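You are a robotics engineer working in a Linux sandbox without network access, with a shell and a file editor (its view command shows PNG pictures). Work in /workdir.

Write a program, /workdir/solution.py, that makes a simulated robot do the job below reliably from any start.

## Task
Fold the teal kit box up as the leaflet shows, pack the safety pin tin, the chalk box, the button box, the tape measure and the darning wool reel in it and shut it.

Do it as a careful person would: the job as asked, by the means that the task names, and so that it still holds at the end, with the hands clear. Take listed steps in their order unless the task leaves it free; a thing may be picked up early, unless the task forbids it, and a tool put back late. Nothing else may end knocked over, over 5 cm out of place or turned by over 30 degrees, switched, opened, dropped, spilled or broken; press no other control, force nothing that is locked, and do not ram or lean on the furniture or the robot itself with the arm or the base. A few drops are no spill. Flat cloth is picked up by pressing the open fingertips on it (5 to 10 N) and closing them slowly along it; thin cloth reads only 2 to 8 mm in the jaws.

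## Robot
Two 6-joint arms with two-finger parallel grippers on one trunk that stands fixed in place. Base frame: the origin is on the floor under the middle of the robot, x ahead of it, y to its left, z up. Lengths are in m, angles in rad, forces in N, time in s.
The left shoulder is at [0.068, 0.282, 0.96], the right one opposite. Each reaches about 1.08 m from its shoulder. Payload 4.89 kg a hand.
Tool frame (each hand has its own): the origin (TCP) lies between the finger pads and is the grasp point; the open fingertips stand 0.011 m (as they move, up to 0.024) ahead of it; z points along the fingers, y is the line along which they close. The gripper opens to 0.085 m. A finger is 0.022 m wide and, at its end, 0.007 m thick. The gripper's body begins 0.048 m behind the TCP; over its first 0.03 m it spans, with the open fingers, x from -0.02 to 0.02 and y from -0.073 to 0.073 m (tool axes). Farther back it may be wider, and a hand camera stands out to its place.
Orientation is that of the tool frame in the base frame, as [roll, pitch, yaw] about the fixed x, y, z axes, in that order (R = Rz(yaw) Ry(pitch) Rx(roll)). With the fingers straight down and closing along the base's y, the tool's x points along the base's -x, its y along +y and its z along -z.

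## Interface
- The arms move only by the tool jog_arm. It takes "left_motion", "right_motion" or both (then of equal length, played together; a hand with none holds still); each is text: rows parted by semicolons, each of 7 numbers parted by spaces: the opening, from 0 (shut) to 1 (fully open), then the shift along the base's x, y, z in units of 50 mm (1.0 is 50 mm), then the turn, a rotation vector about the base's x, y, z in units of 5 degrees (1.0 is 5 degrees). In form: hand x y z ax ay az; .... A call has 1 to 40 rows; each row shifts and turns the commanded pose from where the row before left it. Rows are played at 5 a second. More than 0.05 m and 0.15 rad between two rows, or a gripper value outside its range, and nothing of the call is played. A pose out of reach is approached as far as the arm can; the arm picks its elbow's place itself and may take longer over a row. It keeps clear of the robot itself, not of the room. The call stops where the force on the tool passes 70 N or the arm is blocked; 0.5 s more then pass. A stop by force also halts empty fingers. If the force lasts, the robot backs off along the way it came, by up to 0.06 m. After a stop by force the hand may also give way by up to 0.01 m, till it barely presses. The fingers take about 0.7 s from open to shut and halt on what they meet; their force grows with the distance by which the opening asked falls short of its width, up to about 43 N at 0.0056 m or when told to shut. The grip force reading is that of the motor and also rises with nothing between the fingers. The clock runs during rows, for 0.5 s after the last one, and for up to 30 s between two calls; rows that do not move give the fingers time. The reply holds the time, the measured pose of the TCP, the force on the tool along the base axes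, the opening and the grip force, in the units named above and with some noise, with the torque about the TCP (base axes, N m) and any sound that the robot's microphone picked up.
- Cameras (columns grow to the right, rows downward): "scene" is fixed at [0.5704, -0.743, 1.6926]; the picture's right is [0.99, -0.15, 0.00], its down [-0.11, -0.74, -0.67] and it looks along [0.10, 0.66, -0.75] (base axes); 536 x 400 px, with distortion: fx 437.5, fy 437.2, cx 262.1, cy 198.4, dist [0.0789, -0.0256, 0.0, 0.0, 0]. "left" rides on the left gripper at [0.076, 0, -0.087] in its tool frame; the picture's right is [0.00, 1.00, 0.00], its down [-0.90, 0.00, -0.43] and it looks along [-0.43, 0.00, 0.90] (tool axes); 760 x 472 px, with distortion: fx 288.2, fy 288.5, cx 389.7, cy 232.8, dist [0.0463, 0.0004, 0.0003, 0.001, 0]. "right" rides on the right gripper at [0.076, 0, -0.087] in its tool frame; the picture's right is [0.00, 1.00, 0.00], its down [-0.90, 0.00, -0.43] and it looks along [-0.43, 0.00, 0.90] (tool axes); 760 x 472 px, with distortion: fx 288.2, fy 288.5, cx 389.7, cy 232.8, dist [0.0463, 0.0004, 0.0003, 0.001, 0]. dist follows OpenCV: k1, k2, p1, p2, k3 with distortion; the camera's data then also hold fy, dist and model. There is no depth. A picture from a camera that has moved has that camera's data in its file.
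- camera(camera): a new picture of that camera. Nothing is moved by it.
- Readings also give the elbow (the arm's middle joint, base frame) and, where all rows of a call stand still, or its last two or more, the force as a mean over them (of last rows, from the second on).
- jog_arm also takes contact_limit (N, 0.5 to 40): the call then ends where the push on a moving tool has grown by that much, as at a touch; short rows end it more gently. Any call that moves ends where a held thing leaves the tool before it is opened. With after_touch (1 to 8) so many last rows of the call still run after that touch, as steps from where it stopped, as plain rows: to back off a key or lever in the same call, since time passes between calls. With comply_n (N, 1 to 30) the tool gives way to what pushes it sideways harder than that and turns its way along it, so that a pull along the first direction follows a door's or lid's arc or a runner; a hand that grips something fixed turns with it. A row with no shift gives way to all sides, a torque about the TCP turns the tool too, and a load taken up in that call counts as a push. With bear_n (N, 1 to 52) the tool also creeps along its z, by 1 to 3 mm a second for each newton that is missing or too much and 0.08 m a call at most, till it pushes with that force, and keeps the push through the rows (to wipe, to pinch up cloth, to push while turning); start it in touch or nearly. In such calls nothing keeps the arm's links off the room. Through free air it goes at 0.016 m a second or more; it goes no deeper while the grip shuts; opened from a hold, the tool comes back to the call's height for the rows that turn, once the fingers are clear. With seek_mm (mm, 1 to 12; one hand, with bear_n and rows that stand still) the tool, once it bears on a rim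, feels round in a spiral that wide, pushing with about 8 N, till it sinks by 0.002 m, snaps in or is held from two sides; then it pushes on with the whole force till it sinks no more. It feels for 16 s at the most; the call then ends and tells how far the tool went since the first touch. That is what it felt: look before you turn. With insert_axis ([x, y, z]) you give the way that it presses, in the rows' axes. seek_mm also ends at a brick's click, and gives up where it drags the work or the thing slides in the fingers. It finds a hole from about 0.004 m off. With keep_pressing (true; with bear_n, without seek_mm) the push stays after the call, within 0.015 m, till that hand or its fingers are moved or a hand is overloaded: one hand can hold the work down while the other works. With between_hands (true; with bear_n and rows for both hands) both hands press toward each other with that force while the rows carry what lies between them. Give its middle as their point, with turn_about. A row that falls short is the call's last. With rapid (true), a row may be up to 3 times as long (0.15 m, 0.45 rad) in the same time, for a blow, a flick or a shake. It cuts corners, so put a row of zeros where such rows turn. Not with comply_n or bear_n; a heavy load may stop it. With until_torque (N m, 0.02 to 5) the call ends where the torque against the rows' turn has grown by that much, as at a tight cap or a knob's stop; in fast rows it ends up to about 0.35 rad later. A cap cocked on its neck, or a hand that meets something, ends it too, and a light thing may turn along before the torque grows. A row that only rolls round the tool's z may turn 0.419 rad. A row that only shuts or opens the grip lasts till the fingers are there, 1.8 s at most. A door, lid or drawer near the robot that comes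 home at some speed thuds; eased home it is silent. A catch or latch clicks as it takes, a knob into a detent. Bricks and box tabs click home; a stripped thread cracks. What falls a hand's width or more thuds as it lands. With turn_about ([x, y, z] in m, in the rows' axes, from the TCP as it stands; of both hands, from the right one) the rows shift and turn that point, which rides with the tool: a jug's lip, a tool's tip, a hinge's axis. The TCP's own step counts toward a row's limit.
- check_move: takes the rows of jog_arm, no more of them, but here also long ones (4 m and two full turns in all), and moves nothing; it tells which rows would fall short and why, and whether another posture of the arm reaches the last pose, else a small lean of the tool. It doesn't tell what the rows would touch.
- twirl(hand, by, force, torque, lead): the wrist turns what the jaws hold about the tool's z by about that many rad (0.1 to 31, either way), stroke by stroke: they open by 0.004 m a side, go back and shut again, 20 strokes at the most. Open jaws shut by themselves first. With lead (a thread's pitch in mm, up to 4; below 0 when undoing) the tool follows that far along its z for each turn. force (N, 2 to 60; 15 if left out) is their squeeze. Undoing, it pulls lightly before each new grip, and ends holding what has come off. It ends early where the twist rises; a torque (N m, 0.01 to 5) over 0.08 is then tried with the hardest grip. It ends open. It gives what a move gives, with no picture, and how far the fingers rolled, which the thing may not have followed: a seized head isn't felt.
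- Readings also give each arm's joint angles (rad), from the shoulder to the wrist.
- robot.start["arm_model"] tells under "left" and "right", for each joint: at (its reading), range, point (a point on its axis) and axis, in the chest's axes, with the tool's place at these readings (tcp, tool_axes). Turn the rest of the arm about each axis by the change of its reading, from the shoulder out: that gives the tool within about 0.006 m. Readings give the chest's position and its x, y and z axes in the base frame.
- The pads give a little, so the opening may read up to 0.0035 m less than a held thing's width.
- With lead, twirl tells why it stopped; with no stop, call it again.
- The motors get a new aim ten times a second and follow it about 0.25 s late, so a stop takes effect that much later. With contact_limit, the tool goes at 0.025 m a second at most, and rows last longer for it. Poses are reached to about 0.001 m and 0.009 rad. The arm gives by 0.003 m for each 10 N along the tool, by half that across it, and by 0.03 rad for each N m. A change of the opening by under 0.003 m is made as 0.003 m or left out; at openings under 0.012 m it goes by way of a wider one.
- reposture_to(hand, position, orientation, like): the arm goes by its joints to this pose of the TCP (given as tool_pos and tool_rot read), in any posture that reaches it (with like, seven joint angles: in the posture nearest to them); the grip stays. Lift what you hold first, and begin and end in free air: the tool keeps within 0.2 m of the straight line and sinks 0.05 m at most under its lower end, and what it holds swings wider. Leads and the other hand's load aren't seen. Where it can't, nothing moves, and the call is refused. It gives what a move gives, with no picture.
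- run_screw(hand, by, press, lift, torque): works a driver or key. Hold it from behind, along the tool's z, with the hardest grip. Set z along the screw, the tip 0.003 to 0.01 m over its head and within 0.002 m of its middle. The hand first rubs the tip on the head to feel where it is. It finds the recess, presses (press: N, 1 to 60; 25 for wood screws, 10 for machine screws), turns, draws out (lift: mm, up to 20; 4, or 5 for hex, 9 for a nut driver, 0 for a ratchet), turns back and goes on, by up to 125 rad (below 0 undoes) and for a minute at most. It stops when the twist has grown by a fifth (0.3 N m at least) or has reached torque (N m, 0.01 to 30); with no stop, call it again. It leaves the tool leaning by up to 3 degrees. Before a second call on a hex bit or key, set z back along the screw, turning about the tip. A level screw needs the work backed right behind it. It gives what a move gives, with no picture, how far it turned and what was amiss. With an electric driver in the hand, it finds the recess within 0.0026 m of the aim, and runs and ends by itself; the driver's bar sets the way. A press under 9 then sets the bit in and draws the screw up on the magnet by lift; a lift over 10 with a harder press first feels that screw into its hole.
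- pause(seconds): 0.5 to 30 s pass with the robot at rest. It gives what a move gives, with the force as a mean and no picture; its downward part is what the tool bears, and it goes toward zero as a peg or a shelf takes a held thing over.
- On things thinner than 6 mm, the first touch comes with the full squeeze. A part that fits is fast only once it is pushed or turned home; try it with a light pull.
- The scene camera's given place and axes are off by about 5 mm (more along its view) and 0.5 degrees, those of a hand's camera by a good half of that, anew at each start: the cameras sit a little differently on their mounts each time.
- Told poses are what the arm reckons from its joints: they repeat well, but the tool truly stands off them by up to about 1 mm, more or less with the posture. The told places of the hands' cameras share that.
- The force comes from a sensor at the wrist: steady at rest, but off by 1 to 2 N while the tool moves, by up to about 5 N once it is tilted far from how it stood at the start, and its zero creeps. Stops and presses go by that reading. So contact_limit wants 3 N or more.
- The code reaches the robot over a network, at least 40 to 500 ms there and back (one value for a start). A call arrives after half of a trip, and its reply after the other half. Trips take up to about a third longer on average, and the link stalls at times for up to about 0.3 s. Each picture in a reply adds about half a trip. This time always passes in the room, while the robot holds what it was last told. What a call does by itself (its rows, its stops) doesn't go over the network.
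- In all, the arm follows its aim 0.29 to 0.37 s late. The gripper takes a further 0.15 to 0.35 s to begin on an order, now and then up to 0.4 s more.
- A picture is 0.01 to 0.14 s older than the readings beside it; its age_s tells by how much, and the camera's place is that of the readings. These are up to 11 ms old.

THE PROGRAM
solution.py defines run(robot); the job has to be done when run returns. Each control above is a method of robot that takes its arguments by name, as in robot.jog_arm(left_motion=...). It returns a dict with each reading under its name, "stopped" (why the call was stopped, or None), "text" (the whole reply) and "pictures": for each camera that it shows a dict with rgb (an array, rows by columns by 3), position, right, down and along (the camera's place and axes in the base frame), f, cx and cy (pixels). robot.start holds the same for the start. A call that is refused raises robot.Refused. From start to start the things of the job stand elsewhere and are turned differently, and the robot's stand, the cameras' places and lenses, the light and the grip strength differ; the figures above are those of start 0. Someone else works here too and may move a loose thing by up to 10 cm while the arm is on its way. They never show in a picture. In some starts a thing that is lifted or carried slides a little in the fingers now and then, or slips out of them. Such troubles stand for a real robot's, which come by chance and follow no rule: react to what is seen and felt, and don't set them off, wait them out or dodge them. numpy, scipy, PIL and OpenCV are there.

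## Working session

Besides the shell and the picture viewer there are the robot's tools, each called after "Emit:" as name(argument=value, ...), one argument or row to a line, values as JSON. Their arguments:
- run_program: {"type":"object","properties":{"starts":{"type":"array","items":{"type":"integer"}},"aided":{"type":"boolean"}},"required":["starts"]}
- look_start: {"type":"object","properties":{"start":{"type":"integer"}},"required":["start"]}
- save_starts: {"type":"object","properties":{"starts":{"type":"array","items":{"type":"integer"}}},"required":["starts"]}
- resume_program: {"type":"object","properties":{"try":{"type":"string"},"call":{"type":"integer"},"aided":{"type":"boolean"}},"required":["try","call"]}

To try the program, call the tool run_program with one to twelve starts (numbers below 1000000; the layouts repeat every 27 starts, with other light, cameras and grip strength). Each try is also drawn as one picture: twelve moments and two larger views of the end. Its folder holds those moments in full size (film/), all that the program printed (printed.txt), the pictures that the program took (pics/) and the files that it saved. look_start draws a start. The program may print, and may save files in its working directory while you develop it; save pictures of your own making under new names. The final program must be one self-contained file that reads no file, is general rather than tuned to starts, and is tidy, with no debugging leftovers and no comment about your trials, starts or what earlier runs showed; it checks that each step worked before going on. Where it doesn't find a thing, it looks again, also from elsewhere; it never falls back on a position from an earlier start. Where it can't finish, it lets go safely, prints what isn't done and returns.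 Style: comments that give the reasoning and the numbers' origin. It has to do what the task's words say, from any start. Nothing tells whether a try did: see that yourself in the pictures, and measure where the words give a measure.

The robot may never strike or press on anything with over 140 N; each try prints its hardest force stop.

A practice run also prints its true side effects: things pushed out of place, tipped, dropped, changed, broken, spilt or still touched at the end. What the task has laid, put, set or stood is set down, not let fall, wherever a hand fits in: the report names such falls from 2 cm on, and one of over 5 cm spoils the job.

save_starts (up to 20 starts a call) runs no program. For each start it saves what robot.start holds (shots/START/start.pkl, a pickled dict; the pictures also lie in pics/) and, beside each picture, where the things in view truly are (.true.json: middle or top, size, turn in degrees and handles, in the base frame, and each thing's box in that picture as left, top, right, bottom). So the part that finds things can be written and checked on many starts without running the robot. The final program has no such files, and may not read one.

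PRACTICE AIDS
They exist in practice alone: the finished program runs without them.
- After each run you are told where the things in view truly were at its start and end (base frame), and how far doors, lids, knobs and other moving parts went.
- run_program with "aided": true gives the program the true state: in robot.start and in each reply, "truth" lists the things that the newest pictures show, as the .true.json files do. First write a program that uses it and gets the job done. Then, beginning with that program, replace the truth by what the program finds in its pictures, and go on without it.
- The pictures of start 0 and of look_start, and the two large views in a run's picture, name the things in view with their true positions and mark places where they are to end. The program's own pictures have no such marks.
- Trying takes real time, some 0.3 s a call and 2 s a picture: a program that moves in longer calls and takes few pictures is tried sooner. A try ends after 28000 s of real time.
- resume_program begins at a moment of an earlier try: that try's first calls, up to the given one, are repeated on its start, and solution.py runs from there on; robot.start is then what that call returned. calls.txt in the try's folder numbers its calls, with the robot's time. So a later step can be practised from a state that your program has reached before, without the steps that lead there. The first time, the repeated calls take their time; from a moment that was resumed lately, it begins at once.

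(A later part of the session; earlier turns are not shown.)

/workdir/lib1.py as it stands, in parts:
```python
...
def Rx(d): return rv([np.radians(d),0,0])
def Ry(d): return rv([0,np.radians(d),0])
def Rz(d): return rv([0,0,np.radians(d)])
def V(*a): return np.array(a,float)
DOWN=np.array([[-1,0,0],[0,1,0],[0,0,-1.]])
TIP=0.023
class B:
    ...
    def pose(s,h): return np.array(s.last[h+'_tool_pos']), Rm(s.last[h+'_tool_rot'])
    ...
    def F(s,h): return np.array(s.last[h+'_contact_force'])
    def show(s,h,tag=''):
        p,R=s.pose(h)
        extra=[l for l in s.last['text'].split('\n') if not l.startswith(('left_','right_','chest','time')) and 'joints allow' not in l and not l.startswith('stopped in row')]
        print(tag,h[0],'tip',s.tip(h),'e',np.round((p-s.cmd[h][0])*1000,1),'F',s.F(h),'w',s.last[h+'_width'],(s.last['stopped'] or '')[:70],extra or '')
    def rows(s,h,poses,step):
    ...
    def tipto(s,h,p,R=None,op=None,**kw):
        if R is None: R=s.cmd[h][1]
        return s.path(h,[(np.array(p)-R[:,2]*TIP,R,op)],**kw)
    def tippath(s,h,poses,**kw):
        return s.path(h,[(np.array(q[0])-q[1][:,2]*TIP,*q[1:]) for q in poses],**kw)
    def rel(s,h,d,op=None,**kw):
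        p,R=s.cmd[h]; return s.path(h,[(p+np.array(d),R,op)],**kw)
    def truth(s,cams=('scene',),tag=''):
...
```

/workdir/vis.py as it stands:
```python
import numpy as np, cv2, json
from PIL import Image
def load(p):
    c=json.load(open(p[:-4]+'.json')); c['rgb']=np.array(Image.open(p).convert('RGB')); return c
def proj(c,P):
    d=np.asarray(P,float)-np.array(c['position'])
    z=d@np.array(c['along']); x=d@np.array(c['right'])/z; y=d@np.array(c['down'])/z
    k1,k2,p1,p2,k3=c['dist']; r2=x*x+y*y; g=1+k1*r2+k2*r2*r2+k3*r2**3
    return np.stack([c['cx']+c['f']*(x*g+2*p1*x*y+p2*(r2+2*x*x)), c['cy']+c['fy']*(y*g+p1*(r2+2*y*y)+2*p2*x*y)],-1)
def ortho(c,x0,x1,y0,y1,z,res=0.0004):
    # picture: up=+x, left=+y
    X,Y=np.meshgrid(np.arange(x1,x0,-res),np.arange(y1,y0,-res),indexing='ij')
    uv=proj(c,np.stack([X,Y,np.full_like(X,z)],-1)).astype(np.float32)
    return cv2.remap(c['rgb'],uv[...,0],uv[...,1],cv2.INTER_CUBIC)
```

Emit:
resume_program(
  try="runs/004_start0",
  call=27,
  aided=true,
)

```text
start 0: the program ran to its end; ended at 42 s after 8 calls; force stops 0; side effects: kit box is still touched; picture: runs/011_start0/film.png
truly, at the start (base frame, m): teal kit box middle [0.715, 0.031, 0.91], turned 180.0 degrees; safety pin tin middle [0.715, 0.325, 0.918], turned -86.0 degrees; teal kit box inside top [0.715, 0.03, 0.912], turned 180.0 degrees; chalk box middle [0.63, 0.325, 0.917], turned -93.0 degrees; button box middle [0.67, -0.405, 0.918], turned -85.0 degrees; tape measure middle [0.8, 0.325, 0.918], turned -90.0 degrees; darning wool reel middle [0.77, -0.405, 0.919], turned -90.0 degrees; teal kit box right lid wing middle [0.612, -0.193, 0.91], turned to 0.0 degrees (shut 90.0, open 0.0); teal kit box right back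 ear middle [0.602, -0.081, 0.91], turned to 0.0 degrees (shut 90.0, open 0.0); teal kit box lid middle [0.715, -0.19, 0.91], turned to 0.0 degrees (shut 90.0, open 0.0); teal kit box back wall middle [0.715, -0.082, 0.91], turned to -0.0 degrees (shut 90.0, open 0.0); teal kit box right side middle [0.602, 0.031, 0.91], turned to -0.0 degrees (shut 90.0, open 0.0); teal kit box right front ear middle [0.602, 0.144, 0.91], turned to -0.0 degrees (shut 90.0, open 0.0); black project board middle [0.715, -0.04, 0.904], turned -90.0 degrees; teal kit box lid flap middle [0.715, -0.293, 0.91], turned to 0.0 degrees (shut 90.0, open 0.0); teal kit box inner wall middle [0.715, 0.204, 0.91], turned to -0.0 degrees (shut 90.0, open 0.0)
truly, at the end (base frame, m): teal kit box middle [0.715, 0.031, 0.91], turned 180.0 degrees; safety pin tin middle [0.715, 0.325, 0.918], turned -86.0 degrees; teal kit box inside top [0.715, 0.03, 0.912], turned 180.0 degrees; chalk box middle [0.63, 0.325, 0.917], turned -93.0 degrees; button box middle [0.67, -0.405, 0.918], turned -85.0 degrees; tape measure middle [0.8, 0.325, 0.918], turned -90.0 degrees; darning wool reel middle [0.77, -0.405, 0.919], turned -90.0 degrees; teal kit box front wall middle [0.715, 0.145, 0.91], turned to 0.0 degrees (shut 90.0, open 0.0); teal kit box right side middle [0.602, 0.031, 0.91], turned to 0.0 degrees (shut 90.0, open 0.0); teal kit box right front ear middle [0.602, 0.144, 0.91], turned to 0.0 degrees (shut 90.0, open 0.0); teal kit box wall top middle [0.715, 0.175, 0.91], turned to -0.0 degrees (shut 90.0, open 0.0); teal kit box right back ear middle [0.602, -0.081, 0.91], turned to 0.0 degrees (shut 90.0, open 0.0); teal kit box inner wall middle [0.715, 0.204, 0.91], turned to -0.0 degrees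 (shut 90.0, open 0.0); black project board middle [0.715, -0.04, 0.904], turned -90.0 degrees; teal kit box left side middle [0.828, 0.031, 0.91], turned to 0.0 degrees (shut 90.0, open 0.0); teal kit box back wall middle [0.715, -0.082, 0.91], turned to 0.0 degrees (shut 90.0, open 0.0)
truly, parts that move: teal kit box right lid wing turns from 90 (shut) to 0 (open) degrees: 0 at the start, 0 to 0 on the way, 0 at the end; teal kit box right back ear turns from 90 (shut) to 0 (open) degrees: 0 at the start, 0 to 0 on the way, 0 at the end; teal kit box lid turns from 90 (shut) to 0 (open) degrees: 0 at the start, 0 to 0 on the way, 0 at the end; teal kit box back wall turns from 90 (shut) to 0 (open) degrees: -0 at the start, -0 to -0 on the way, 0 at the end; teal kit box right side turns from 90 (shut) to 0 (open) degrees: -0 at the start, -0 to -0 on the way, 0 at the end; teal kit box right front ear turns from 90 (shut) to 0 (open) degrees: -0 at the start, -0 to -0 on the way, 0 at the end; teal kit box lid flap turns from 90 (shut) to 0 (open) degrees: 0 at the start, 0 to 0 on the way, 0 at the end; teal kit box inner wall turns from 90 (shut) to 0 (open) degrees: -0 at the start, -0 to -0 on the way, -0 at the end
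hold l tip [0.7001 0.0708 0.9138] e [0.  0.1 1.6] F [0.1 0.1 6.6] w 0.0  
slid l tip [0.6624 0.0714 0.9142] e [2.2 0.7 2. ] F [5.3 1.6 5.3] w 0.0  
   TRUTH  ([0.715, 0.031, 0.91], 180.0, 0) bw=0 fw=0 iw=-0 ls=0 rbe=0 rfe=0 rs=0 wt=-0
hold l tip [0.662  0.0716 0.9133] e [1.8 0.9 7.1] F [ 1.2  2.6 17.6] w 0.0  
   TRUTH  ([0.715, 0.031, 0.91], 180.0, 0) bw=0 fw=0 iw=-0 ls=0 rbe=0 rfe=0 rs=0 wt=-0
```

```bash
cd /workdir; cat >> lib1.py <<'E'
    def both(s,pl,pr,step=0.03,**kw):
        f=lambda P:[(np.array(q[0])-q[1][:,2]*TIP,*q[1:]) for q in P]
        a=s.rows('left',f(pl),step); c=s.rows('right',f(pr),step)
        n=max(len(a),len(c))
        a+=['%.4f 0 0 0 0 0 0'%s.op['left']]*(n-len(a)); c+=['%.4f 0 0 0 0 0 0'%s.op['right']]*(n-len(c))
        for i in range(0,n,40):
            s.last=s.r.jog_arm(left_motion=';'.join(a[i:i+40]),right_motion=';'.join(c[i:i+40]),**kw)
            if s.last['stopped']:
                s.cmd={h:s.pose(h) for h in s.cmd}; break
E
cat lib1.py > solution.py; cat >> solution.py <<'E'
def run(robot):
    b=B(robot)
    L,R='left','right'
    b.both([(V(0.815,0.205,0.95),DOWN,0)],[(V(0.81,-0.295,0.95),DOWN,0)])
    b.both([(V(0.815,0.205,0.9098),DOWN,0)],[(V(0.81,-0.295,0.9098),DOWN,0)]); b.show(L); b.show(R)
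    b.both([(V(0.790,0.205,0.9098),DOWN,0)],[(V(0.782,-0.295,0.9098),DOWN,0)],step=0.005); b.show(L); b.show(R)
    b.both([(V(0.765,0.205,0.9098),DOWN,0)],[(V(0.757,-0.295,0.9098),DOWN,0)],step=0.005); b.show(L); b.show(R)
    b.both([(V(0.775,0.205,0.98),DOWN,0)],[(V(0.767,-0.295,0.98),DOWN,0)])
    th=b.truth(('scene',))
    c=np.array(th['teal kit box']['centre'])
    b.both([(c+V(0,0.04,0.05),Rx(-35)@DOWN,0)],[(V(0.6,-0.2,0.98),DOWN)])
    b.tipto(L,c+V(0,0.04,-0.003),step=0.01); b.show(L)
    b.tipto(R,V(0.48,-0.02,0.98),Ry(-60)@Rz(90)@DOWN,0)
    b.truth(('right','scene'))
E
```

```text
(no output)
```

Emit:
run_program(
  starts=[0],
  aided=true,
)

```text
start 0: the program ran to its end; ended at 18 s after 11 calls; force stops 0; side effects: kit box is still touched; picture: runs/012_start0/film.png
truly, at the start (base frame, m): teal kit box middle [0.715, 0.031, 0.91], turned 180.0 degrees; safety pin tin middle [0.715, 0.325, 0.918], turned -86.0 degrees; teal kit box inside top [0.715, 0.03, 0.912], turned 180.0 degrees; chalk box middle [0.63, 0.325, 0.917], turned -93.0 degrees; button box middle [0.67, -0.405, 0.918], turned -85.0 degrees; tape measure middle [0.8, 0.325, 0.918], turned -90.0 degrees; darning wool reel middle [0.77, -0.405, 0.919], turned -90.0 degrees; teal kit box right lid wing middle [0.612, -0.193, 0.91], turned to 0.0 degrees (shut 90.0, open 0.0); teal kit box right back ear middle [0.602, -0.081, 0.91], turned to 0.0 degrees (shut 90.0, open 0.0); teal kit box lid middle [0.715, -0.19, 0.91], turned to 0.0 degrees (shut 90.0, open 0.0); teal kit box back wall middle [0.715, -0.082, 0.91], turned to -0.0 degrees (shut 90.0, open 0.0); teal kit box right side middle [0.602, 0.031, 0.91], turned to -0.0 degrees (shut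 90.0, open 0.0); teal kit box right front ear middle [0.602, 0.144, 0.91], turned to -0.0 degrees (shut 90.0, open 0.0); black project board middle [0.715, -0.04, 0.904], turned -90.0 degrees; teal kit box lid flap middle [0.715, -0.293, 0.91], turned to 0.0 degrees (shut 90.0, open 0.0); teal kit box inner wall middle [0.715, 0.204, 0.91], turned to -0.0 degrees (shut 90.0, open 0.0)
truly, at the end (base frame, m): teal kit box middle [0.672, 0.033, 0.91], turned -180.0 degrees; safety pin tin middle [0.715, 0.325, 0.918], turned -86.0 degrees; teal kit box inside top [0.672, 0.031, 0.912], turned -180.0 degrees; chalk box middle [0.63, 0.325, 0.917], turned -93.0 degrees; button box middle [0.67, -0.405, 0.918], turned -85.0 degrees; tape measure middle [0.8, 0.325, 0.918], turned -90.0 degrees; darning wool reel middle [0.77, -0.405, 0.919], turned -90.0 degrees; teal kit box front wall middle [0.671, 0.146, 0.91], turned to 0.0 degrees (shut 90.0, open 0.0); teal kit box wall top middle [0.671, 0.176, 0.91], turned to 0.0 degrees (shut 90.0, open 0.0); teal kit box inner wall middle [0.671, 0.206, 0.91], turned to -0.0 degrees (shut 90.0, open 0.0); teal kit box right side middle [0.559, 0.032, 0.91], turned to 0.0 degrees (shut 90.0, open 0.0); teal kit box left side middle [0.785, 0.034, 0.91], turned to 0.0 degrees (shut 90.0, open 0.0); teal kit box right front ear middle [0.558, 0.145, 0.91], turned to 0.0 degrees (shut 90.0, open 0.0); teal kit box left front ear middle [0.784, 0.146, 0.91], turned to 0.0 degrees (shut 90.0, open 0.0); black project board middle [0.715, -0.04, 0.904], turned -90.0 degrees; teal kit box right back ear middle [0.56, -0.08, 0.91], turned to 0.0 degrees (shut 90.0, open 0.0)
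truly, parts that move: teal kit box right lid wing turns from 90 (shut) to 0 (open) degrees: 0 at the start, 0 to 0 on the way, 0 at the end; teal kit box right back ear turns from 90 (shut) to 0 (open) degrees: 0 at the start, 0 to 0 on the way, 0 at the end; teal kit box lid turns from 90 (shut) to 0 (open) degrees: 0 at the start, 0 to 0 on the way, 0 at the end; teal kit box back wall turns from 90 (shut) to 0 (open) degrees: -0 at the start, -0 to -0 on the way, -0 at the end; teal kit box right side turns from 90 (shut) to 0 (open) degrees: -0 at the start, -0 to -0 on the way, 0 at the end; teal kit box right front ear turns from 90 (shut) to 0 (open) degrees: -0 at the start, -0 to -0 on the way, 0 at the end; teal kit box lid flap turns from 90 (shut) to 0 (open) degrees: 0 at the start, 0 to 0 on the way, -0 at the end; teal kit box inner wall turns from 90 (shut) to 0 (open) degrees: -0 at the start, -0 to -0 on the way, -0 at the end
 l tip [0.8143 0.2048 0.9098] e [-0.7 -0.2 -0. ] F [1.  0.2 0.2] w 0.0  
 r tip [ 0.8104 -0.2941  0.9094] e [ 0.5  0.9 -0.4] F [-0.1  1.  -0.2] w 0.0  
 l tip [0.7893 0.2053 0.9093] e [-0.7  0.3 -0.5] F [0.  0.  0.1] w 0.0  
 r tip [ 0.7827 -0.2944  0.9102] e [0.8 0.6 0.4] F [0.7 0.7 1.1] w 0.0  
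 l tip [0.7642 0.205  0.9096] e [-0.8  0.  -0.2] F [ 0.7 -0.7 -0.2] w 0.0  
 r tip [ 0.7569 -0.295   0.9101] e [0.  0.  0.3] F [-0.2  0.4 -0.7] w 0.0  
   TRUTH  ([0.672, 0.033, 0.91], -180.0, 0) fw=-0 iw=-0 lbe=0 lfe=0 llw=0 ls=0 lid=0 lf=-0 wt=0
 l tip [0.6712 0.0729 0.9133] e [-0.9  0.   6.3] F [-1.9  1.1 12.5] w 0.0  
   TRUTH  ([0.672, 0.033, 0.91], -180.0, 0) fw=0 iw=-0 lfe=0 ls=0 rbe=0 rfe=0 rs=0 wt=0
```

```bash
cd /workdir; cat >> vis.py <<'E'
def ray(c,u,v):
    K=np.array([[c['f'],0,c['cx']],[0,c['fy'],c['cy']],[0,0,1.]])
    x,y=cv2.undistortPoints(np.array([[[u,v]]],float),K,np.array(c['dist'],float))[0,0]
    return np.array(c['position']),np.array(c['along'])+x*np.array(c['right'])+y*np.array(c['down'])
def onz(c,u,v,z):
    o,d=ray(c,u,v); return o+d*(z-o[2])/d[2]
E
python3 -c "
from vis import *
c=load('shots/0/pics/000_right.png')
col=c['rgb'][150:200,300].astype(int)
for i,p in enumerate(col):
    if i%2==0: print(150+i,p,onz(c,300,150+i,0.9)[0].round(4),end=' | ')
"
cat lib1.py > solution.py; cat >> solution.py <<'E'
def run(robot):
    b=B(robot)
    L,R='left','right'
    b.rel(L,[0,0,-0.008]); b.show(L)
    RR=Ry(-70)@DOWN
    b.tipto(R,V(0.48,-0.02,0.96),RR,0)
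    b.tipto(R,V(0.50,-0.02,0.885),RR,0)
    b.tipto(R,V(0.537,-0.02,0.885),RR,0,step=0.005,contact_limit=4); b.show(R)
    f0=b.F(R)
    h=V(0.586,-0.02,0.9105)
    def at(a):
        a=np.radians(a); e=V(-np.cos(a),0,np.sin(a)); n=V(np.sin(a),0,np.cos(a))
        c=h+0.044*e-0.0015*n   # upper corner of the tip
        Rr=Ry(-max(70-0.4*np.degrees(a),40))@DOWN
        return c+0.011*Rr[:,0],Rr
    for a in [-5,3,6,10,15,20,30,45,30,20,10,45,60,75,90,75,60,45,30]:
        b.tippath(R,[at(a)],step=0.005); b.rel(R,[0,0,0]); th={t['name']:t for t in robot.camera(camera='right')['truth']}
        an=th.get('teal kit box right side',{}).get('now',np.nan); f=b.F(R)-f0
        print(a,an,f.round(1),'ft %.1f'%-(f@V(np.sin(np.radians(a)),0,np.cos(np.radians(a)))),b.last['stopped'] or '')
E
```

```text
150 [55 53 44] 0.5207 | 152 [193 187 176] 0.5229 | 154 [41 34 23] 0.5252 | 156 [6 3 1] 0.5275 | 158 [11 10  9] 0.5297 | 160 [8 8 5] 0.532 | 162 [3 3 2] 0.5343 | 164 [5 5 3] 0.5367 | 166 [20 13  3] 0.539 | 168 [100  78  54] 0.5414 | 170 [114  91  60] 0.5437 | 172 [107  83  50] 0.5461 | 174 [146 120  82] 0.5485 | 176 [148 122  84] 0.551 | 178 [144 118  80] 0.5534 | 180 [140 114  76] 0.5558 | 182 [136 110  74] 0.5583 | 184 [130 104  69] 0.5608 | 186 [122  97  66] 0.5633 | 188 [113  90  61] 0.5658 | 190 [87 68 39] 0.5683 | 192 [81 67 49] 0.5709 | 194 [38 34 29] 0.5734 | 196 [34 32 30] 0.576 | 198 [37 35 31] 0.5786 | 
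```

Emit:
resume_program(
  try="runs/012_start0",
  call=11,
  aided=true,
)

```text
start 0: the program ran to its end; ended at 70 s after 61 calls; force stops 0; side effects: kit box is still touched; picture: runs/013_start0/film.png
truly, at the start (base frame, m): teal kit box middle [0.715, 0.031, 0.91], turned 180.0 degrees; safety pin tin middle [0.715, 0.325, 0.918], turned -86.0 degrees; teal kit box inside top [0.715, 0.03, 0.912], turned 180.0 degrees; chalk box middle [0.63, 0.325, 0.917], turned -93.0 degrees; button box middle [0.67, -0.405, 0.918], turned -85.0 degrees; tape measure middle [0.8, 0.325, 0.918], turned -90.0 degrees; darning wool reel middle [0.77, -0.405, 0.919], turned -90.0 degrees; teal kit box right lid wing middle [0.612, -0.193, 0.91], turned to 0.0 degrees (shut 90.0, open 0.0); teal kit box right back ear middle [0.602, -0.081, 0.91], turned to 0.0 degrees (shut 90.0, open 0.0); teal kit box lid middle [0.715, -0.19, 0.91], turned to 0.0 degrees (shut 90.0, open 0.0); teal kit box back wall middle [0.715, -0.082, 0.91], turned to -0.0 degrees (shut 90.0, open 0.0); teal kit box right side middle [0.602, 0.031, 0.91], turned to -0.0 degrees (shut 90.0, open 0.0); teal kit box right front ear middle [0.602, 0.144, 0.91], turned to -0.0 degrees (shut 90.0, open 0.0); black project board middle [0.715, -0.04, 0.904], turned -90.0 degrees; teal kit box lid flap middle [0.715, -0.293, 0.91], turned to 0.0 degrees (shut 90.0, open 0.0); teal kit box inner wall middle [0.715, 0.204, 0.91], turned to -0.0 degrees (shut 90.0, open 0.0)
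truly, at the end (base frame, m): teal kit box middle [0.674, 0.033, 0.91], turned -179.0 degrees; safety pin tin middle [0.716, 0.325, 0.918], turned -86.0 degrees; teal kit box inside top [0.674, 0.031, 0.912], turned -179.0 degrees; chalk box middle [0.631, 0.325, 0.917], turned -93.0 degrees; button box middle [0.67, -0.405, 0.918], turned -85.0 degrees; tape measure middle [0.801, 0.325, 0.918], turned -90.0 degrees; darning wool reel middle [0.77, -0.405, 0.919], turned -90.0 degrees; teal kit box front wall middle [0.672, 0.146, 0.91], turned to 0.0 degrees (shut 90.0, open 0.0); teal kit box right side middle [0.569, 0.032, 0.929], turned to 46.0 degrees (shut 90.0, open 0.0); teal kit box right back ear middle [0.57, -0.08, 0.929], turned to 0.0 degrees (shut 90.0, open 0.0); teal kit box wall top middle [0.672, 0.176, 0.91], turned to 0.0 degrees (shut 90.0, open 0.0); teal kit box right front ear middle [0.567, 0.145, 0.929], turned to 0.0 degrees (shut 90.0, open 0.0); teal kit box inner wall middle [0.672, 0.206, 0.91], turned to -0.0 degrees (shut 90.0, open 0.0); teal kit box left side middle [0.787, 0.034, 0.91], turned to 0.0 degrees (shut 90.0, open 0.0); teal kit box left front ear middle [0.785, 0.147, 0.91], turned to 0.0 degrees (shut 90.0, open 0.0); black project board middle [0.716, -0.04, 0.904], turned -90.0 degrees
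truly, parts that move: teal kit box right lid wing turns from 90 (shut) to 0 (open) degrees: 0 at the start, 0 to 0 on the way, 0 at the end; teal kit box right back ear turns from 90 (shut) to 0 (open) degrees: 0 at the start, 0 to 0 on the way, 0 at the end; teal kit box lid turns from 90 (shut) to 0 (open) degrees: 0 at the start, 0 to 0 on the way, 0 at the end; teal kit box back wall turns from 90 (shut) to 0 (open) degrees: -0 at the start, -0 to -0 on the way, -0 at the end; teal kit box right side turns from 90 (shut) to 0 (open) degrees: -0 at the start, -0 to 89.8 on the way, 46 at the end; teal kit box right front ear turns from 90 (shut) to 0 (open) degrees: -0 at the start, -0 to -0 on the way, 0 at the end; teal kit box lid flap turns from 90 (shut) to 0 (open) degrees: 0 at the start, 0 to 0 on the way, -0 at the end; teal kit box inner wall turns from 90 (shut) to 0 (open) degrees: -0 at the start, -0 to -0 on the way, -0 at the end
 l tip [0.6712 0.0729 0.9133] e [0.  0.2 7.9] F [-5.2  0.8 28.6] w 0.0  
 r tip [ 0.5378 -0.0206  0.8844] e [ 0.8 -0.6 -0.7] F [-1.5  0.3  0.6] w 0.0  
-5 0.0 [-0.4  0.4 -0.4] ft 0.4 
3 6.4 [-1.2  1.3 -2.4] ft 2.5 
6 8.4 [ 0.8  0.7 -2.7] ft 2.6 
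10 12.3 [ 0.4  2.  -4.7] ft 4.6 
15 16.7 [-0.8  1.6 -5. ] ft 5.0 
20 21.7 [ 0.2  1.3 -4.4] ft 4.1 
30 30.5 [-0.2  1.1 -3.9] ft 3.5 
45 45.7 [-1.2  0.7 -5.4] ft 4.7 
30 30.6 [-0.8  0.  -0.1] ft 0.5 
20 22.3 [ 0.   0.8 -0.3] ft 0.3 
10 21.2 [0.5 0.3 0.4] ft -0.5 
45 45.1 [-1.2  1.9 -4.5] ft 4.0 
60 59.7 [-2.2  1.  -3.9] ft 3.9 
75 74.5 [-1.8  0.5 -2.2] ft 2.3 
90 89.8 [-2.5 -0.2 -1.1] ft 2.5 
75 74.9 [-0.6  0.1 -0.2] ft 0.6 
60 60.4 [ 0.4 -0.1  0. ] ft -0.3 
45 46.0 [1.  0.4 0.4] ft -1.0 
30 46.0 [ 0.8 -0.4  0.2] ft -0.6
```

```bash
cd /workdir
cat lib1.py > solution.py; cat >> solution.py <<'E'
def run(robot):
    b=B(robot)
    L,R='left','right'
    h=V(0.588,-0.03,0.9105)
    def at(a,r=0.040):
        a=np.radians(a); e=V(-np.cos(a),0,np.sin(a)); n=V(np.sin(a),0,np.cos(a))
        c=h+r*e-0.0015*n
        Rr=Ry(-max(70-0.4*np.degrees(a),35))@DOWN
        return c-0.011*Rr[:,0]*np.sign(Rr[:,0]@n),Rr
    cur=[30]
    def go(a,wait=0):
        n=int(abs(a-cur[0])/10)+1
        b.tippath(R,[at(x) for x in np.linspace(cur[0],a,n+1)[1:]],step=0.01); cur[0]=a
        if wait: b.last=robot.pause(seconds=wait)
        th={t['name']:t for t in robot.camera(camera='right')['truth']}
        an=th.get('teal kit box right side',{}).get('now',np.nan); f=b.F(R)
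        print(a,wait,an,f.round(1),'ft %.1f'%-(f@V(np.sin(np.radians(a)),0,np.cos(np.radians(a)))),b.last['stopped'] or '')
    go(30,20); go(90,0.5); go(90,20); go(30,0.5); go(30,20); go(90); go(30); go(120,0.5); go(40,.5); go(140,0.5); go(50,.5); go(160,0.5); go(60,.5); go(172,.5); go(60,.5); go(60,30)
E
```

```text
(no output)
```

Emit:
resume_program(
  try="runs/013_start0",
  call=72,
  aided=true,
)

```text
start 0: the program ran to its end; ended at 211 s after 46 calls; force stops 0; side effects: kit box is still touched; picture: runs/014_start0/film.png
truly, at the start (base frame, m): teal kit box middle [0.715, 0.031, 0.91], turned 180.0 degrees; safety pin tin middle [0.715, 0.325, 0.918], turned -86.0 degrees; teal kit box inside top [0.715, 0.03, 0.912], turned 180.0 degrees; chalk box middle [0.63, 0.325, 0.917], turned -93.0 degrees; button box middle [0.67, -0.405, 0.918], turned -85.0 degrees; tape measure middle [0.8, 0.325, 0.918], turned -90.0 degrees; darning wool reel middle [0.77, -0.405, 0.919], turned -90.0 degrees; teal kit box right lid wing middle [0.612, -0.193, 0.91], turned to 0.0 degrees (shut 90.0, open 0.0); teal kit box right back ear middle [0.602, -0.081, 0.91], turned to 0.0 degrees (shut 90.0, open 0.0); teal kit box lid middle [0.715, -0.19, 0.91], turned to 0.0 degrees (shut 90.0, open 0.0); teal kit box back wall middle [0.715, -0.082, 0.91], turned to -0.0 degrees (shut 90.0, open 0.0); teal kit box right side middle [0.602, 0.031, 0.91], turned to -0.0 degrees (shut 90.0, open 0.0); teal kit box right front ear middle [0.602, 0.144, 0.91], turned to -0.0 degrees (shut 90.0, open 0.0); black project board middle [0.715, -0.04, 0.904], turned -90.0 degrees; teal kit box lid flap middle [0.715, -0.293, 0.91], turned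 to 0.0 degrees (shut 90.0, open 0.0); teal kit box inner wall middle [0.715, 0.204, 0.91], turned to -0.0 degrees (shut 90.0, open 0.0)
truly, at the end (base frame, m): teal kit box middle [0.675, 0.033, 0.91], turned -179.0 degrees; teal kit box inside top [0.675, 0.031, 0.912], turned -179.0 degrees; chalk box middle [0.631, 0.325, 0.917], turned -93.0 degrees; button box middle [0.671, -0.405, 0.918], turned -85.0 degrees; tape measure middle [0.801, 0.325, 0.918], turned -90.0 degrees; darning wool reel middle [0.771, -0.405, 0.919], turned -90.0 degrees; teal kit box right back ear middle [0.574, -0.076, 0.937], turned to -35.8 degrees (shut 90.0, open 0.0); teal kit box front wall middle [0.673, 0.146, 0.91], turned to 0.0 degrees (shut 90.0, open 0.0); teal kit box right side middle [0.589, 0.032, 0.937], turned to 90.1 degrees (shut 90.0, open 0.0); teal kit box wall top middle [0.673, 0.176, 0.91], turned to -0.0 degrees (shut 90.0, open 0.0); teal kit box right front ear middle [0.569, 0.138, 0.937], turned to -36.9 degrees (shut 90.0, open 0.0); teal kit box inner wall middle [0.672, 0.206, 0.91], turned to -0.0 degrees (shut 90.0, open 0.0); teal kit box left side middle [0.788, 0.035, 0.91], turned to 0.0 degrees (shut 90.0, open 0.0); teal kit box left front ear middle [0.786, 0.148, 0.91], turned to 0.0 degrees (shut 90.0, open 0.0); black project board middle [0.716, -0.04, 0.904], turned -90.0 degrees; teal kit box back wall middle [0.677, -0.08, 0.91], turned to 0.0 degrees (shut 90.0, open 0.0)
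truly, parts that move: teal kit box right lid wing turns from 90 (shut) to 0 (open) degrees: 0 at the start, 0 to 0 on the way, 0 at the end; teal kit box right back ear turns from 90 (shut) to 0 (open) degrees: 0 at the start, -71.3 to 0 on the way, -35.8 at the end; teal kit box lid turns from 90 (shut) to 0 (open) degrees: 0 at the start, 0 to 0 on the way, 0 at the end; teal kit box back wall turns from 90 (shut) to 0 (open) degrees: -0 at the start, -0 to 0.1 on the way, 0 at the end; teal kit box right side turns from 90 (shut) to 0 (open) degrees: -0 at the start, -0 to 159.9 on the way, 90.1 at the end; teal kit box right front ear turns from 90 (shut) to 0 (open) degrees: -0 at the start, -74.3 to -0 on the way, -36.9 at the end; teal kit box lid flap turns from 90 (shut) to 0 (open) degrees: 0 at the start, 0 to 0 on the way, 0 at the end; teal kit box inner wall turns from 90 (shut) to 0 (open) degrees: -0 at the start, -0 to -0 on the way, -0 at the end
30 20 46.0 [-0.9  0.6  0.5] ft 0.0 
90 0.5 91.0 [-4.6 -0.8 -0.2] ft 4.6 
90 20 90.9 [-3.6 -0.5 -1.4] ft 3.6 
30 0.5 52.7 [-0.6  0.6  0.9] ft -0.5 
30 20 52.7 [-0.4  0.9  1. ] ft -0.7 
90 0 90.5 [-4.1  1.4  0.5] ft 4.1 
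30 0 52.7 [-1.1  0.6  0.5] ft 0.1 
120 0.5 119.1 [-5.  -0.1  0.8] ft 4.7 
40 0.5 62.7 [-0.8  0.7  1.1] ft -0.3 
140 0.5 137.1 [-5.5  0.4  4. ] ft 6.6 
50 0.5 73.3 [-0.8  0.4  0.6] ft 0.2 
160 0.5 151.5 [-13.8   0.1   8.8] ft 13.0 
60 0.5 83.4 [-0.1  0.4  0.7] ft -0.3 
172 0.5 159.9 [-14.6   0.   13.9] ft 15.8 
60 0.5 90.1 [0.2 0.2 0.5] ft -0.4 
60 30 90.1 [-0.1  0.5  0.5] ft -0.2
```

```bash
cd /workdir
python3 - <<'E'
s=open('/workdir/solution.py').read()
i=s.index('    go(30,20)')
s=s[:i]+"""    go(110,0.5); go(40,.5)
    for w in [5,15,30,30]:
        go(110,w); go(40,.5)
    go(110,30); go(110,30); go(110,30); go(40,.5)
"""
s=s.replace("print(a,wait,an,f.round(1),","print(a,wait,an,[th.get('teal kit box right '+k+' ear',{}).get('now') for k in ['front','back']],f.round(1),")
open('/workdir/solution.py','w').write(s)
E
```

```text
(no output)
```

Emit:
resume_program(
  try="runs/013_start0",
  call=72,
  aided=true,
)

```text
start 0: the program ran to its end; ended at 282 s after 42 calls; force stops 0; side effects: kit box is still touched; picture: runs/015_start0/film.png
truly, at the start (base frame, m): teal kit box middle [0.715, 0.031, 0.91], turned 180.0 degrees; safety pin tin middle [0.715, 0.325, 0.918], turned -86.0 degrees; teal kit box inside top [0.715, 0.03, 0.912], turned 180.0 degrees; chalk box middle [0.63, 0.325, 0.917], turned -93.0 degrees; button box middle [0.67, -0.405, 0.918], turned -85.0 degrees; tape measure middle [0.8, 0.325, 0.918], turned -90.0 degrees; darning wool reel middle [0.77, -0.405, 0.919], turned -90.0 degrees; teal kit box right lid wing middle [0.612, -0.193, 0.91], turned to 0.0 degrees (shut 90.0, open 0.0); teal kit box right back ear middle [0.602, -0.081, 0.91], turned to 0.0 degrees (shut 90.0, open 0.0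); teal kit box lid middle [0.715, -0.19, 0.91], turned to 0.0 degrees (shut 90.0, open 0.0); teal kit box back wall middle [0.715, -0.082, 0.91], turned to -0.0 degrees (shut 90.0, open 0.0); teal kit box right side middle [0.602, 0.031, 0.91], turned to -0.0 degrees (shut 90.0, open 0.0); teal kit box right front ear middle [0.602, 0.144, 0.91], turned to -0.0 degrees (shut 90.0, open 0.0); black project board middle [0.715, -0.04, 0.904], turned -90.0 degrees; teal kit box lid flap middle [0.715, -0.293, 0.91], turned to 0.0 degrees (shut 90.0, open 0.0); teal kit box inner wall middle [0.715, 0.204, 0.91], turned to -0.0 degrees (shut 90.0, open 0.0)
truly, at the end (base frame, m): teal kit box middle [0.676, 0.033, 0.91], turned -179.0 degrees; safety pin tin middle [0.716, 0.325, 0.918], turned -86.0 degrees; teal kit box inside top [0.676, 0.032, 0.912], turned -179.0 degrees; chalk box middle [0.631, 0.325, 0.917], turned -93.0 degrees; button box middle [0.671, -0.405, 0.918], turned -85.0 degrees; tape measure middle [0.801, 0.325, 0.918], turned -90.0 degrees; darning wool reel middle [0.771, -0.405, 0.919], turned -90.0 degrees; teal kit box front wall middle [0.673, 0.146, 0.91], turned to 0.0 degrees (shut 90.0, open 0.0); teal kit box right back ear middle [0.58, -0.082, 0.934], turned to 0.0 degrees (shut 90.0, open 0.0); teal kit box right side middle [0.578, 0.031, 0.934], turned to 64.1 degrees (shut 90.0, open 0.0); teal kit box wall top middle [0.672, 0.176, 0.91], turned to 0.0 degrees (shut 90.0, open 0.0); teal kit box right front ear middle [0.575, 0.143, 0.934], turned to 0.0 degrees (shut 90.0, open 0.0); teal kit box inner wall middle [0.671, 0.206, 0.91], turned to -0.0 degrees (shut 90.0, open 0.0); teal kit box left side middle [0.789, 0.036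, 0.91], turned to 0.0 degrees (shut 90.0, open 0.0); teal kit box left front ear middle [0.786, 0.149, 0.91], turned to 0.0 degrees (shut 90.0, open 0.0); black project board middle [0.716, -0.04, 0.904], turned -90.0 degrees
truly, parts that move: teal kit box right lid wing turns from 90 (shut) to 0 (open) degrees: 0 at the start, 0 to 0 on the way, 0 at the end; teal kit box right back ear turns from 90 (shut) to 0 (open) degrees: 0 at the start, 0 to 0 on the way, 0 at the end; teal kit box lid turns from 90 (shut) to 0 (open) degrees: 0 at the start, 0 to 0 on the way, 0 at the end; teal kit box back wall turns from 90 (shut) to 0 (open) degrees: -0 at the start, -0 to -0 on the way, 0 at the end; teal kit box right side turns from 90 (shut) to 0 (open) degrees: -0 at the start, -0 to 110.7 on the way, 64.1 at the end; teal kit box right front ear turns from 90 (shut) to 0 (open) degrees: -0 at the start, -0 to -0 on the way, 0 at the end; teal kit box lid flap turns from 90 (shut) to 0 (open) degrees: 0 at the start, 0 to 0 on the way, 0 at the end; teal kit box inner wall turns from 90 (shut) to 0 (open) degrees: -0 at the start, -0 to -0 on the way, -0 at the end
110 0.5 110.6 [0.0, 0.0] [-4.9  1.   0.3] ft 4.7 
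40 0.5 57.7 [0.0, 0.0] [-0.7  0.4  0.7] ft -0.1 
110 5 110.7 [0.0, 0.0] [-4.1  1.3  0.7] ft 4.1 
40 0.5 64.1 [0.0, 0.0] [-0.3  0.7  0.5] ft -0.2 
110 15 109.6 [0.0, 0.0] [-2.9  1.   0.8] ft 3.0 
40 0.5 64.1 [0.0, 0.0] [-0.1  0.5  1.2] ft -0.9 
110 30 109.1 [0.0, 0.0] [-3.   0.3 -0.1] ft 2.8 
40 0.5 64.1 [0.0, 0.0] [-0.3  0.8  0.4] ft -0.1 
110 30 108.8 [0.0, 0.0] [-3.5  0.   0.5] ft 3.5 
40 0.5 64.1 [0.0, 0.0] [0.  0.1 0.4] ft -0.3 
110 30 108.0 [0.0, 0.0] [-3.2  0.5  1.6] ft 3.6 
110 30 107.7 [0.0, 0.0] [-2.8  0.   1.7] ft 3.2 
110 30 107.4 [0.0, 0.0] [-2.7 -0.4  1.8] ft 3.2 
40 0.5 64.1 [0.0, 0.0] [-0.8  0.6  0.4] ft 0.2
```

```bash
cd /workdir
mkdir -p src; cat > src/a_motion.py <<'E'
import numpy as np
import cv2
from scipy.optimize import least_squares
from scipy.spatial.transform import Rotation

LEFT, RIGHT = "left", "right"
HANDS = (LEFT, RIGHT)

# ---------------------------------------------------------------- the gripper
FULL_GAP = 0.085      # widest opening
PAD_HALF = 0.011      # half a pad's width (tool x)
PAD_THICK = 0.0065    # a pad's thickness (tool y)
PAD_SOLE = 0.004      # flat part of a pad's end; its back edge is bevelled
STIFFNESS = 2400.0    # N/m by which the arm gives when it is aimed into a thing
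DOWN = np.diag([-1.0, 1.0, -1.0])   # fingers down, camera on the robot's side


class Failed(Exception):
    """A step that could not be done."""


def vec(*values):
    return np.array(values, float)


def turn(axis, degrees):
    return Rotation.from_euler(axis, degrees, degrees=True).as_matrix()


def stance(forward=0.0, leftward=0.0, yaw=0.0):
    """Tool axes: fingers down, yawed, then pointed forward and to the left (degrees)."""
    return turn("x", leftward) @ turn("y", -forward) @ turn("z", yaw) @ DOWN


def tip_ahead(gap):
    """How far the fingertips stand ahead of the TCP: they ride on links 57 mm long."""
    return 0.023 - 0.0571 + np.sqrt(0.0571 ** 2 - (gap / 2 - 0.0063) ** 2) + 0.0003


class Way:
    """A waypoint: the middle between the fingertips, the tool's axes, the jaws' gap, and
    the longest step (m per row of 0.2 s) on the way there."""

    def __init__(self, tip, axes, gap=0.0, step=0.04):
        self.tip, self.axes, self.gap, self.step = np.array(tip, float), axes, gap, step

    @property
    def tcp(self):
        return self.tip - self.axes[:, 2] * tip_ahead(self.gap)

    def moved(self, shift=(0, 0, 0), gap=None, step=0.04):
        return Way(self.tip + shift, self.axes, self.gap if gap is None else gap, step)


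class Arms:
    """Moves both hands through waypoints and keeps track of the commanded poses."""

    def __init__(self, robot):
        self.robot = robot
        self.state = robot.start if "left_tool_pos" in robot.start else robot.pause(seconds=0.5)
        self.aim = {h: self.measured(h, self.width(h)) for h in HANDS}

    def width(self, hand):
        return min(self.state[hand + "_width"], FULL_GAP)

    def force(self, hand):
        return np.array(self.state[hand + "_contact_force"])

    def measured(self, hand, gap=None):
        gap = self.aim[hand].gap if gap is None else gap
        axes = Rotation.from_euler("xyz", self.state[hand + "_tool_rot"]).as_matrix()
        return Way(self.state[hand + "_tool_pos"] + axes[:, 2] * tip_ahead(gap), axes, gap)

    def _steps(self, hand, ways):
        """The waypoints cut into steps that one row may take."""
        last, steps = self.aim[hand], []
        for way in ways:
            spin = Rotation.from_matrix(way.axes @ last.axes.T).as_rotvec()
            count = int(np.ceil(max(np.linalg.norm(way.tip - last.tip) / way.step,
                                    np.linalg.norm(way.tcp - last.tcp) / 0.045,
                                    abs(way.gap - last.gap) / way.step / 2,
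                                    np.linalg.norm(spin) / 0.14, 1) - 1e-6))
            for part in np.arange(1, count + 1) / count:
                steps.append(Way(last.tip + part * (way.tip - last.tip),
                                 Rotation.from_rotvec(part * spin).as_matrix() @ last.axes,
                                 last.gap + part * (way.gap - last.gap)))
            last = way
        return steps

    def _rows(self, hand, steps):
        last, rows = self.aim[hand], []
        for way in steps:
            spin = Rotation.from_matrix(way.axes @ last.axes.T).as_rotvec(degrees=True)
            row = [np.clip(way.gap / FULL_GAP, 0, 1), *((way.tcp - last.tcp) / 0.05), *(spin / 5)]
            rows.append(" ".join("%.5f" % value for value in row))
            last = way
        return ";".join(rows)

    def go(self, left=None, right=None, **options):
        """Plays lists of waypoints. Returns why the move was stopped, or None."""
        plans = {h: self._steps(h, ways) for h, ways in ((LEFT, left), (RIGHT, right)) if ways}
        length = max(len(steps) for steps in plans.values())
        for steps in plans.values():
            steps += [steps[-1]] * (length - len(steps))
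        for first in range(0, length, 40):
            parts = {h: steps[first:first + 40] for h, steps in plans.items()}
            motions = {h + "_motion": self._rows(h, steps) for h, steps in parts.items()}
            self.state = self.robot.jog_arm(**motions, **options)
            stopped = self.state["stopped"]
            for hand, steps in parts.items():
                self.aim[hand] = self.measured(hand, steps[-1].gap) if stopped else steps[-1]
            if stopped:
                return stopped
        return None

    def move(self, hand, *ways, **options):
        return self.go(**{hand: list(ways)}, **options)

    def shift(self, hand, shift, step=0.04, gap=None, **options):
        return self.move(hand, self.aim[hand].moved(shift, gap, step), **options)

    def wait(self, seconds):
        self.state = self.robot.pause(seconds=seconds)
E
cat > src/dev0.py <<'E'

# ---- dev helpers
np.set_printoptions(precision=4,suppress=True,linewidth=160)
def show(job,h,tag=''):
    a=job.arms; m=a.measured(h)
    extra=[l[:150] for l in a.state['text'].split('\n') if not l.startswith(('left_','right_','chest','time','stopped in row')) and 'joints allow' not in l]
    print(tag,h[0],'t%.0f'%a.state['time'],np.round(job.local(m.tip)*1000,1),'e',np.round((m.tip-a.aim[h].tip)*1000,1),'F',a.force(h),'w',a.width(h),(a.state['stopped'] or '')[:90],extra or '')
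def truth(job,cams=('scene',),tag='',quiet=False):
    th={}
    for c in cams:
        for t in job.robot.camera(camera=c).get('truth',[]): th[t['name']]=t
    b=th.get('teal kit box')
    if not quiet: print('  TRUTH',tag,b and (b['centre'],b['yaw'],b['tilt']),' '.join('%s=%g'%(''.join(w[0] for w in n.split()[3:]) if n!='teal kit box lid' else 'lid',t['now']) for n,t in sorted(th.items()) if 'now' in t))
    return th
def setbox(job,th):
    b=th['teal kit box']; job.origin=vec(b['centre'][0],b['centre'][1],0.909); job.axes=turn('z',b['yaw']-180)
E
cat > mk.sh <<'E'
#!/bin/bash
# usage: mk.sh [devfile]
cd /workdir
if [ -n "$1" ]; then cat src/[a-c]_*.py src/dev0.py "$1" > solution.py; else cat src/[a-d]_*.py > solution.py; fi
python3 -m py_compile solution.py
E
chmod +x mk.sh
cat > src/c_job.py <<'E'


CARD = 0.003
HALF = 0.086
SIDE = 0.054
U, V, W = np.eye(3)


class Job:
    def __init__(self, robot):
        self.robot = robot
        self.arms = Arms(robot)
        self.origin, self.axes = np.zeros(3), np.eye(3)

    def local(self, point):
        return self.axes.T @ (point - self.origin)

    def at(self, tip, axes, gap=0.0, step=0.04):
        return Way(self.origin + self.axes @ np.array(tip, float), self.axes @ axes, gap, step)

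    def sole(self, axes):
        """Height of the middle of the shut fingertips over their lowest point."""
        return PAD_HALF * abs(axes[2, 0]) + PAD_SOLE * abs(axes[2, 1])

    def over(self, u, v, w, axes, gap=0.0, step=0.04):
        """Waypoint with the fingertips' lowest point at height w."""
        return self.at((u, v, w + self.sole(axes)), axes, gap, step)

    def press(self, hand, u, v, axes, force, step=0.008):
        return self.over(u, v, CARD - force / STIFFNESS, axes, step=step)

    def edge_arc(self, hinge, out, length, axes, angles, push, step=0.003):
        ways = []
        for angle in np.radians(angles):
            along = out * np.cos(angle) + W * np.sin(angle)
            inward = -out * np.sin(angle) + W * np.cos(angle)
            point = hinge + (length - push / STIFFNESS) * along - 0.0012 * inward + CARD / 2 * W
            ways.append(self.over(*(point + PAD_HALF * out), axes, step=step))
        return ways
E
cat > src/dev.py <<'E'
def run(robot):
    j=Job(robot); a=j.arms
    setbox(j,{t['name']:t for t in robot.start['truth']})
    S=stance(15)
    lu,lv,ru,rv_=0.081+0.018,0.172,0.127+0.018,-0.225
    a.go([j.over(lu,lv,0.03,S),j.over(lu,lv,-0.001,S,step=0.01)],[j.over(ru,rv_,0.03,S),j.over(ru,rv_,-0.001,S,step=0.01)]); show(j,LEFT); show(j,RIGHT)
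    d=0.045+0.018-0.011
    a.go([j.over(lu,lv,0.0005,S),j.over(lu-d,lv,0.0005,S,step=0.008),j.over(lu-d,lv,0.0005,S),j.over(lu-d+0.01,lv,0.04,S)],[j.over(ru,rv_,0.0005,S),j.over(ru-d,rv_,0.0005,S,step=0.008),j.over(ru-d,rv_,0.0005,S),j.over(ru-d+0.01,rv_,0.04,S)])
    setbox(j,truth(j))
    H=stance(0,30,0); K=stance(0,-20,0)
    a.go([j.over(0.157,0.05,0.03,K),j.over(0.157,0.05,-0.001,K,step=0.01)],[j.over(0.01,-0.045,0.03,H),j.press(RIGHT,0.01,-0.045,H,32)]); show(j,LEFT); show(j,RIGHT)
    hinge=vec(HALF,0.05,0)
    a.move(LEFT,j.over(0.157,0.05,0.0003,K),*j.edge_arc(hinge,U,SIDE,K,[0],13)); show(j,LEFT)
    for an in [[5,10],[15,20],[25,30,35,40],[45,50,55,60]]:
        a.move(LEFT,*j.edge_arc(hinge,U,SIDE,K,an,13,step=0.005)); show(j,LEFT,an[-1]); truth(j,('left',))
E
./mk.sh src/dev.py
```

```text
(no output)
```

Emit:
run_program(
  starts=[0],
  aided=true,
)

```text
start 0: the program ran to its end; ended at 18 s after 13 calls; force stops 0; side effects: kit box is still touched; picture: runs/016_start0/film.png
truly, at the start (base frame, m): teal kit box middle [0.715, 0.031, 0.91], turned 180.0 degrees; safety pin tin middle [0.715, 0.325, 0.918], turned -86.0 degrees; teal kit box inside top [0.715, 0.03, 0.912], turned 180.0 degrees; chalk box middle [0.63, 0.325, 0.917], turned -93.0 degrees; button box middle [0.67, -0.405, 0.918], turned -85.0 degrees; tape measure middle [0.8, 0.325, 0.918], turned -90.0 degrees; darning wool reel middle [0.77, -0.405, 0.919], turned -90.0 degrees; teal kit box right lid wing middle [0.612, -0.193, 0.91], turned to 0.0 degrees (shut 90.0, open 0.0); teal kit box right back ear middle [0.602, -0.081, 0.91], turned to 0.0 degrees (shut 90.0, open 0.0); teal kit box lid middle [0.715, -0.19, 0.91], turned to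 0.0 degrees (shut 90.0, open 0.0); teal kit box back wall middle [0.715, -0.082, 0.91], turned to -0.0 degrees (shut 90.0, open 0.0); teal kit box right side middle [0.602, 0.031, 0.91], turned to -0.0 degrees (shut 90.0, open 0.0); teal kit box right front ear middle [0.602, 0.144, 0.91], turned to -0.0 degrees (shut 90.0, open 0.0); black project board middle [0.715, -0.04, 0.904], turned -90.0 degrees; teal kit box lid flap middle [0.715, -0.293, 0.91], turned to 0.0 degrees (shut 90.0, open 0.0); teal kit box inner wall middle [0.715, 0.204, 0.91], turned to -0.0 degrees (shut 90.0, open 0.0)
truly, at the end (base frame, m): teal kit box middle [0.669, 0.03, 0.91], turned -179.0 degrees; safety pin tin middle [0.715, 0.325, 0.918], turned -86.0 degrees; teal kit box inside top [0.669, 0.028, 0.912], turned -179.0 degrees; chalk box middle [0.63, 0.325, 0.917], turned -93.0 degrees; button box middle [0.67, -0.405, 0.918], turned -85.0 degrees; tape measure middle [0.8, 0.325, 0.918], turned -90.0 degrees; darning wool reel middle [0.77, -0.405, 0.919], turned -90.0 degrees; black project board middle [0.715, -0.04, 0.904], turned -90.0 degrees; teal kit box back wall middle [0.671, -0.083, 0.91], turned to 0.0 degrees (shut 90.0, open 0.0); teal kit box left side middle [0.782, 0.032, 0.911], turned to 1.4 degrees (shut 90.0, open 0.0); teal kit box left front ear middle [0.78, 0.144, 0.911], turned to 0.0 degrees (shut 90.0, open 0.0); teal kit box left back ear middle [0.784, -0.081, 0.911], turned to 0.0 degrees (shut 90.0, open 0.0); teal kit box right side middle [0.556, 0.028, 0.91], turned to 0.0 degrees (shut 90.0, open 0.0); teal kit box front wall middle [0.667, 0.143, 0.91], turned to 0.0 degrees (shut 90.0, open 0.0); teal kit box wall top middle [0.666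, 0.173, 0.91], turned to -0.0 degrees (shut 90.0, open 0.0); teal kit box lid middle [0.673, -0.191, 0.91], turned to -0.0 degrees (shut 90.0, open 0.0)
truly, parts that move: teal kit box right lid wing turns from 90 (shut) to 0 (open) degrees: 0 at the start, 0 to 0 on the way, 0 at the end; teal kit box right back ear turns from 90 (shut) to 0 (open) degrees: 0 at the start, 0 to 0 on the way, 0 at the end; teal kit box lid turns from 90 (shut) to 0 (open) degrees: 0 at the start, 0 to 0 on the way, -0 at the end; teal kit box back wall turns from 90 (shut) to 0 (open) degrees: -0 at the start, -0 to -0 on the way, 0 at the end; teal kit box right side turns from 90 (shut) to 0 (open) degrees: -0 at the start, -0 to -0 on the way, 0 at the end; teal kit box right front ear turns from 90 (shut) to 0 (open) degrees: -0 at the start, -0 to -0 on the way, -0 at the end; teal kit box lid flap turns from 90 (shut) to 0 (open) degrees: 0 at the start, 0 to 0 on the way, 0 at the end; teal kit box inner wall turns from 90 (shut) to 0 (open) degrees: -0 at the start, -0 to -0 on the way, 0 at the end
 l t4 [ 99.  172.3   3.1] e [-0.   0.3  1.3] F [ 1.  -0.5  4.1] w 0.0  
 r t4 [ 144.8 -225.1    2.7] e [-0.2 -0.1  0.9] F [-1.1 -0.1  3.1] w 0.0  
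  TRUTH  ([0.67, 0.03, 0.91], -180.0, 0) fw=-0 iw=0 lbe=0 lfe=0 llw=-0 ls=0 lid=-0 lf=0 wt=-0
 l t10 [156.7  50.4   1.6] e [-0.3  0.4  1.3] F [1.5 0.  1.5] w 0.0  
 r t10 [ 10.4 -45.1   3.2] e [ 0.4 -0.1 11.6] F [-5.3  0.  21.4] w 0.0  
 l t11 [148.5  50.9   1.7] e [2.9 0.9 0.1] F [13.7 -0.1 -1.1] w 0.0  
10 l t12 [147.2  51.    8.8] e [ 2.2  1.  -1.3] F [11.6  0.2 -1.9] w 0.0  
  TRUTH  ([0.669, 0.03, 0.91], -179.0, 0) bw=0 fw=0 lbe=0 lfe=0 ls=7.7 lid=-0 rbe=0 rs=0
20 l t14 [145.2  51.4  16.6] e [ 2.2  1.4 -1.8] F [12.4  1.7 -2.8] w 0.0  
  TRUTH  ([0.669, 0.03, 0.91], -179.0, 0) bw=0 fw=0 lbe=0 lfe=0 ls=16.3 lid=-0 rbe=0 rs=0
40 l t16 [135.   50.1  32.5] e [-0.   0.1 -0.7] F [ 0.3 -0.2 -0.9] w 0.0  
  TRUTH  ([0.669, 0.03, 0.91], -179.0, 0) bw=0 fw=0 lbe=0 lfe=0 ls=1.4 lid=-0 rbe=0 rs=0
60 l t18 [122.1  49.7  43.3] e [-0.2 -0.3 -1. ] F [ 1.2  0.7 -1.3] w 0.0  
  TRUTH  ([0.669, 0.03, 0.91], -179.0, 0) bw=0 fw=0 lbe=0 lfe=0 ls=1.4 rbe=0 rs=0 wt=-0
```

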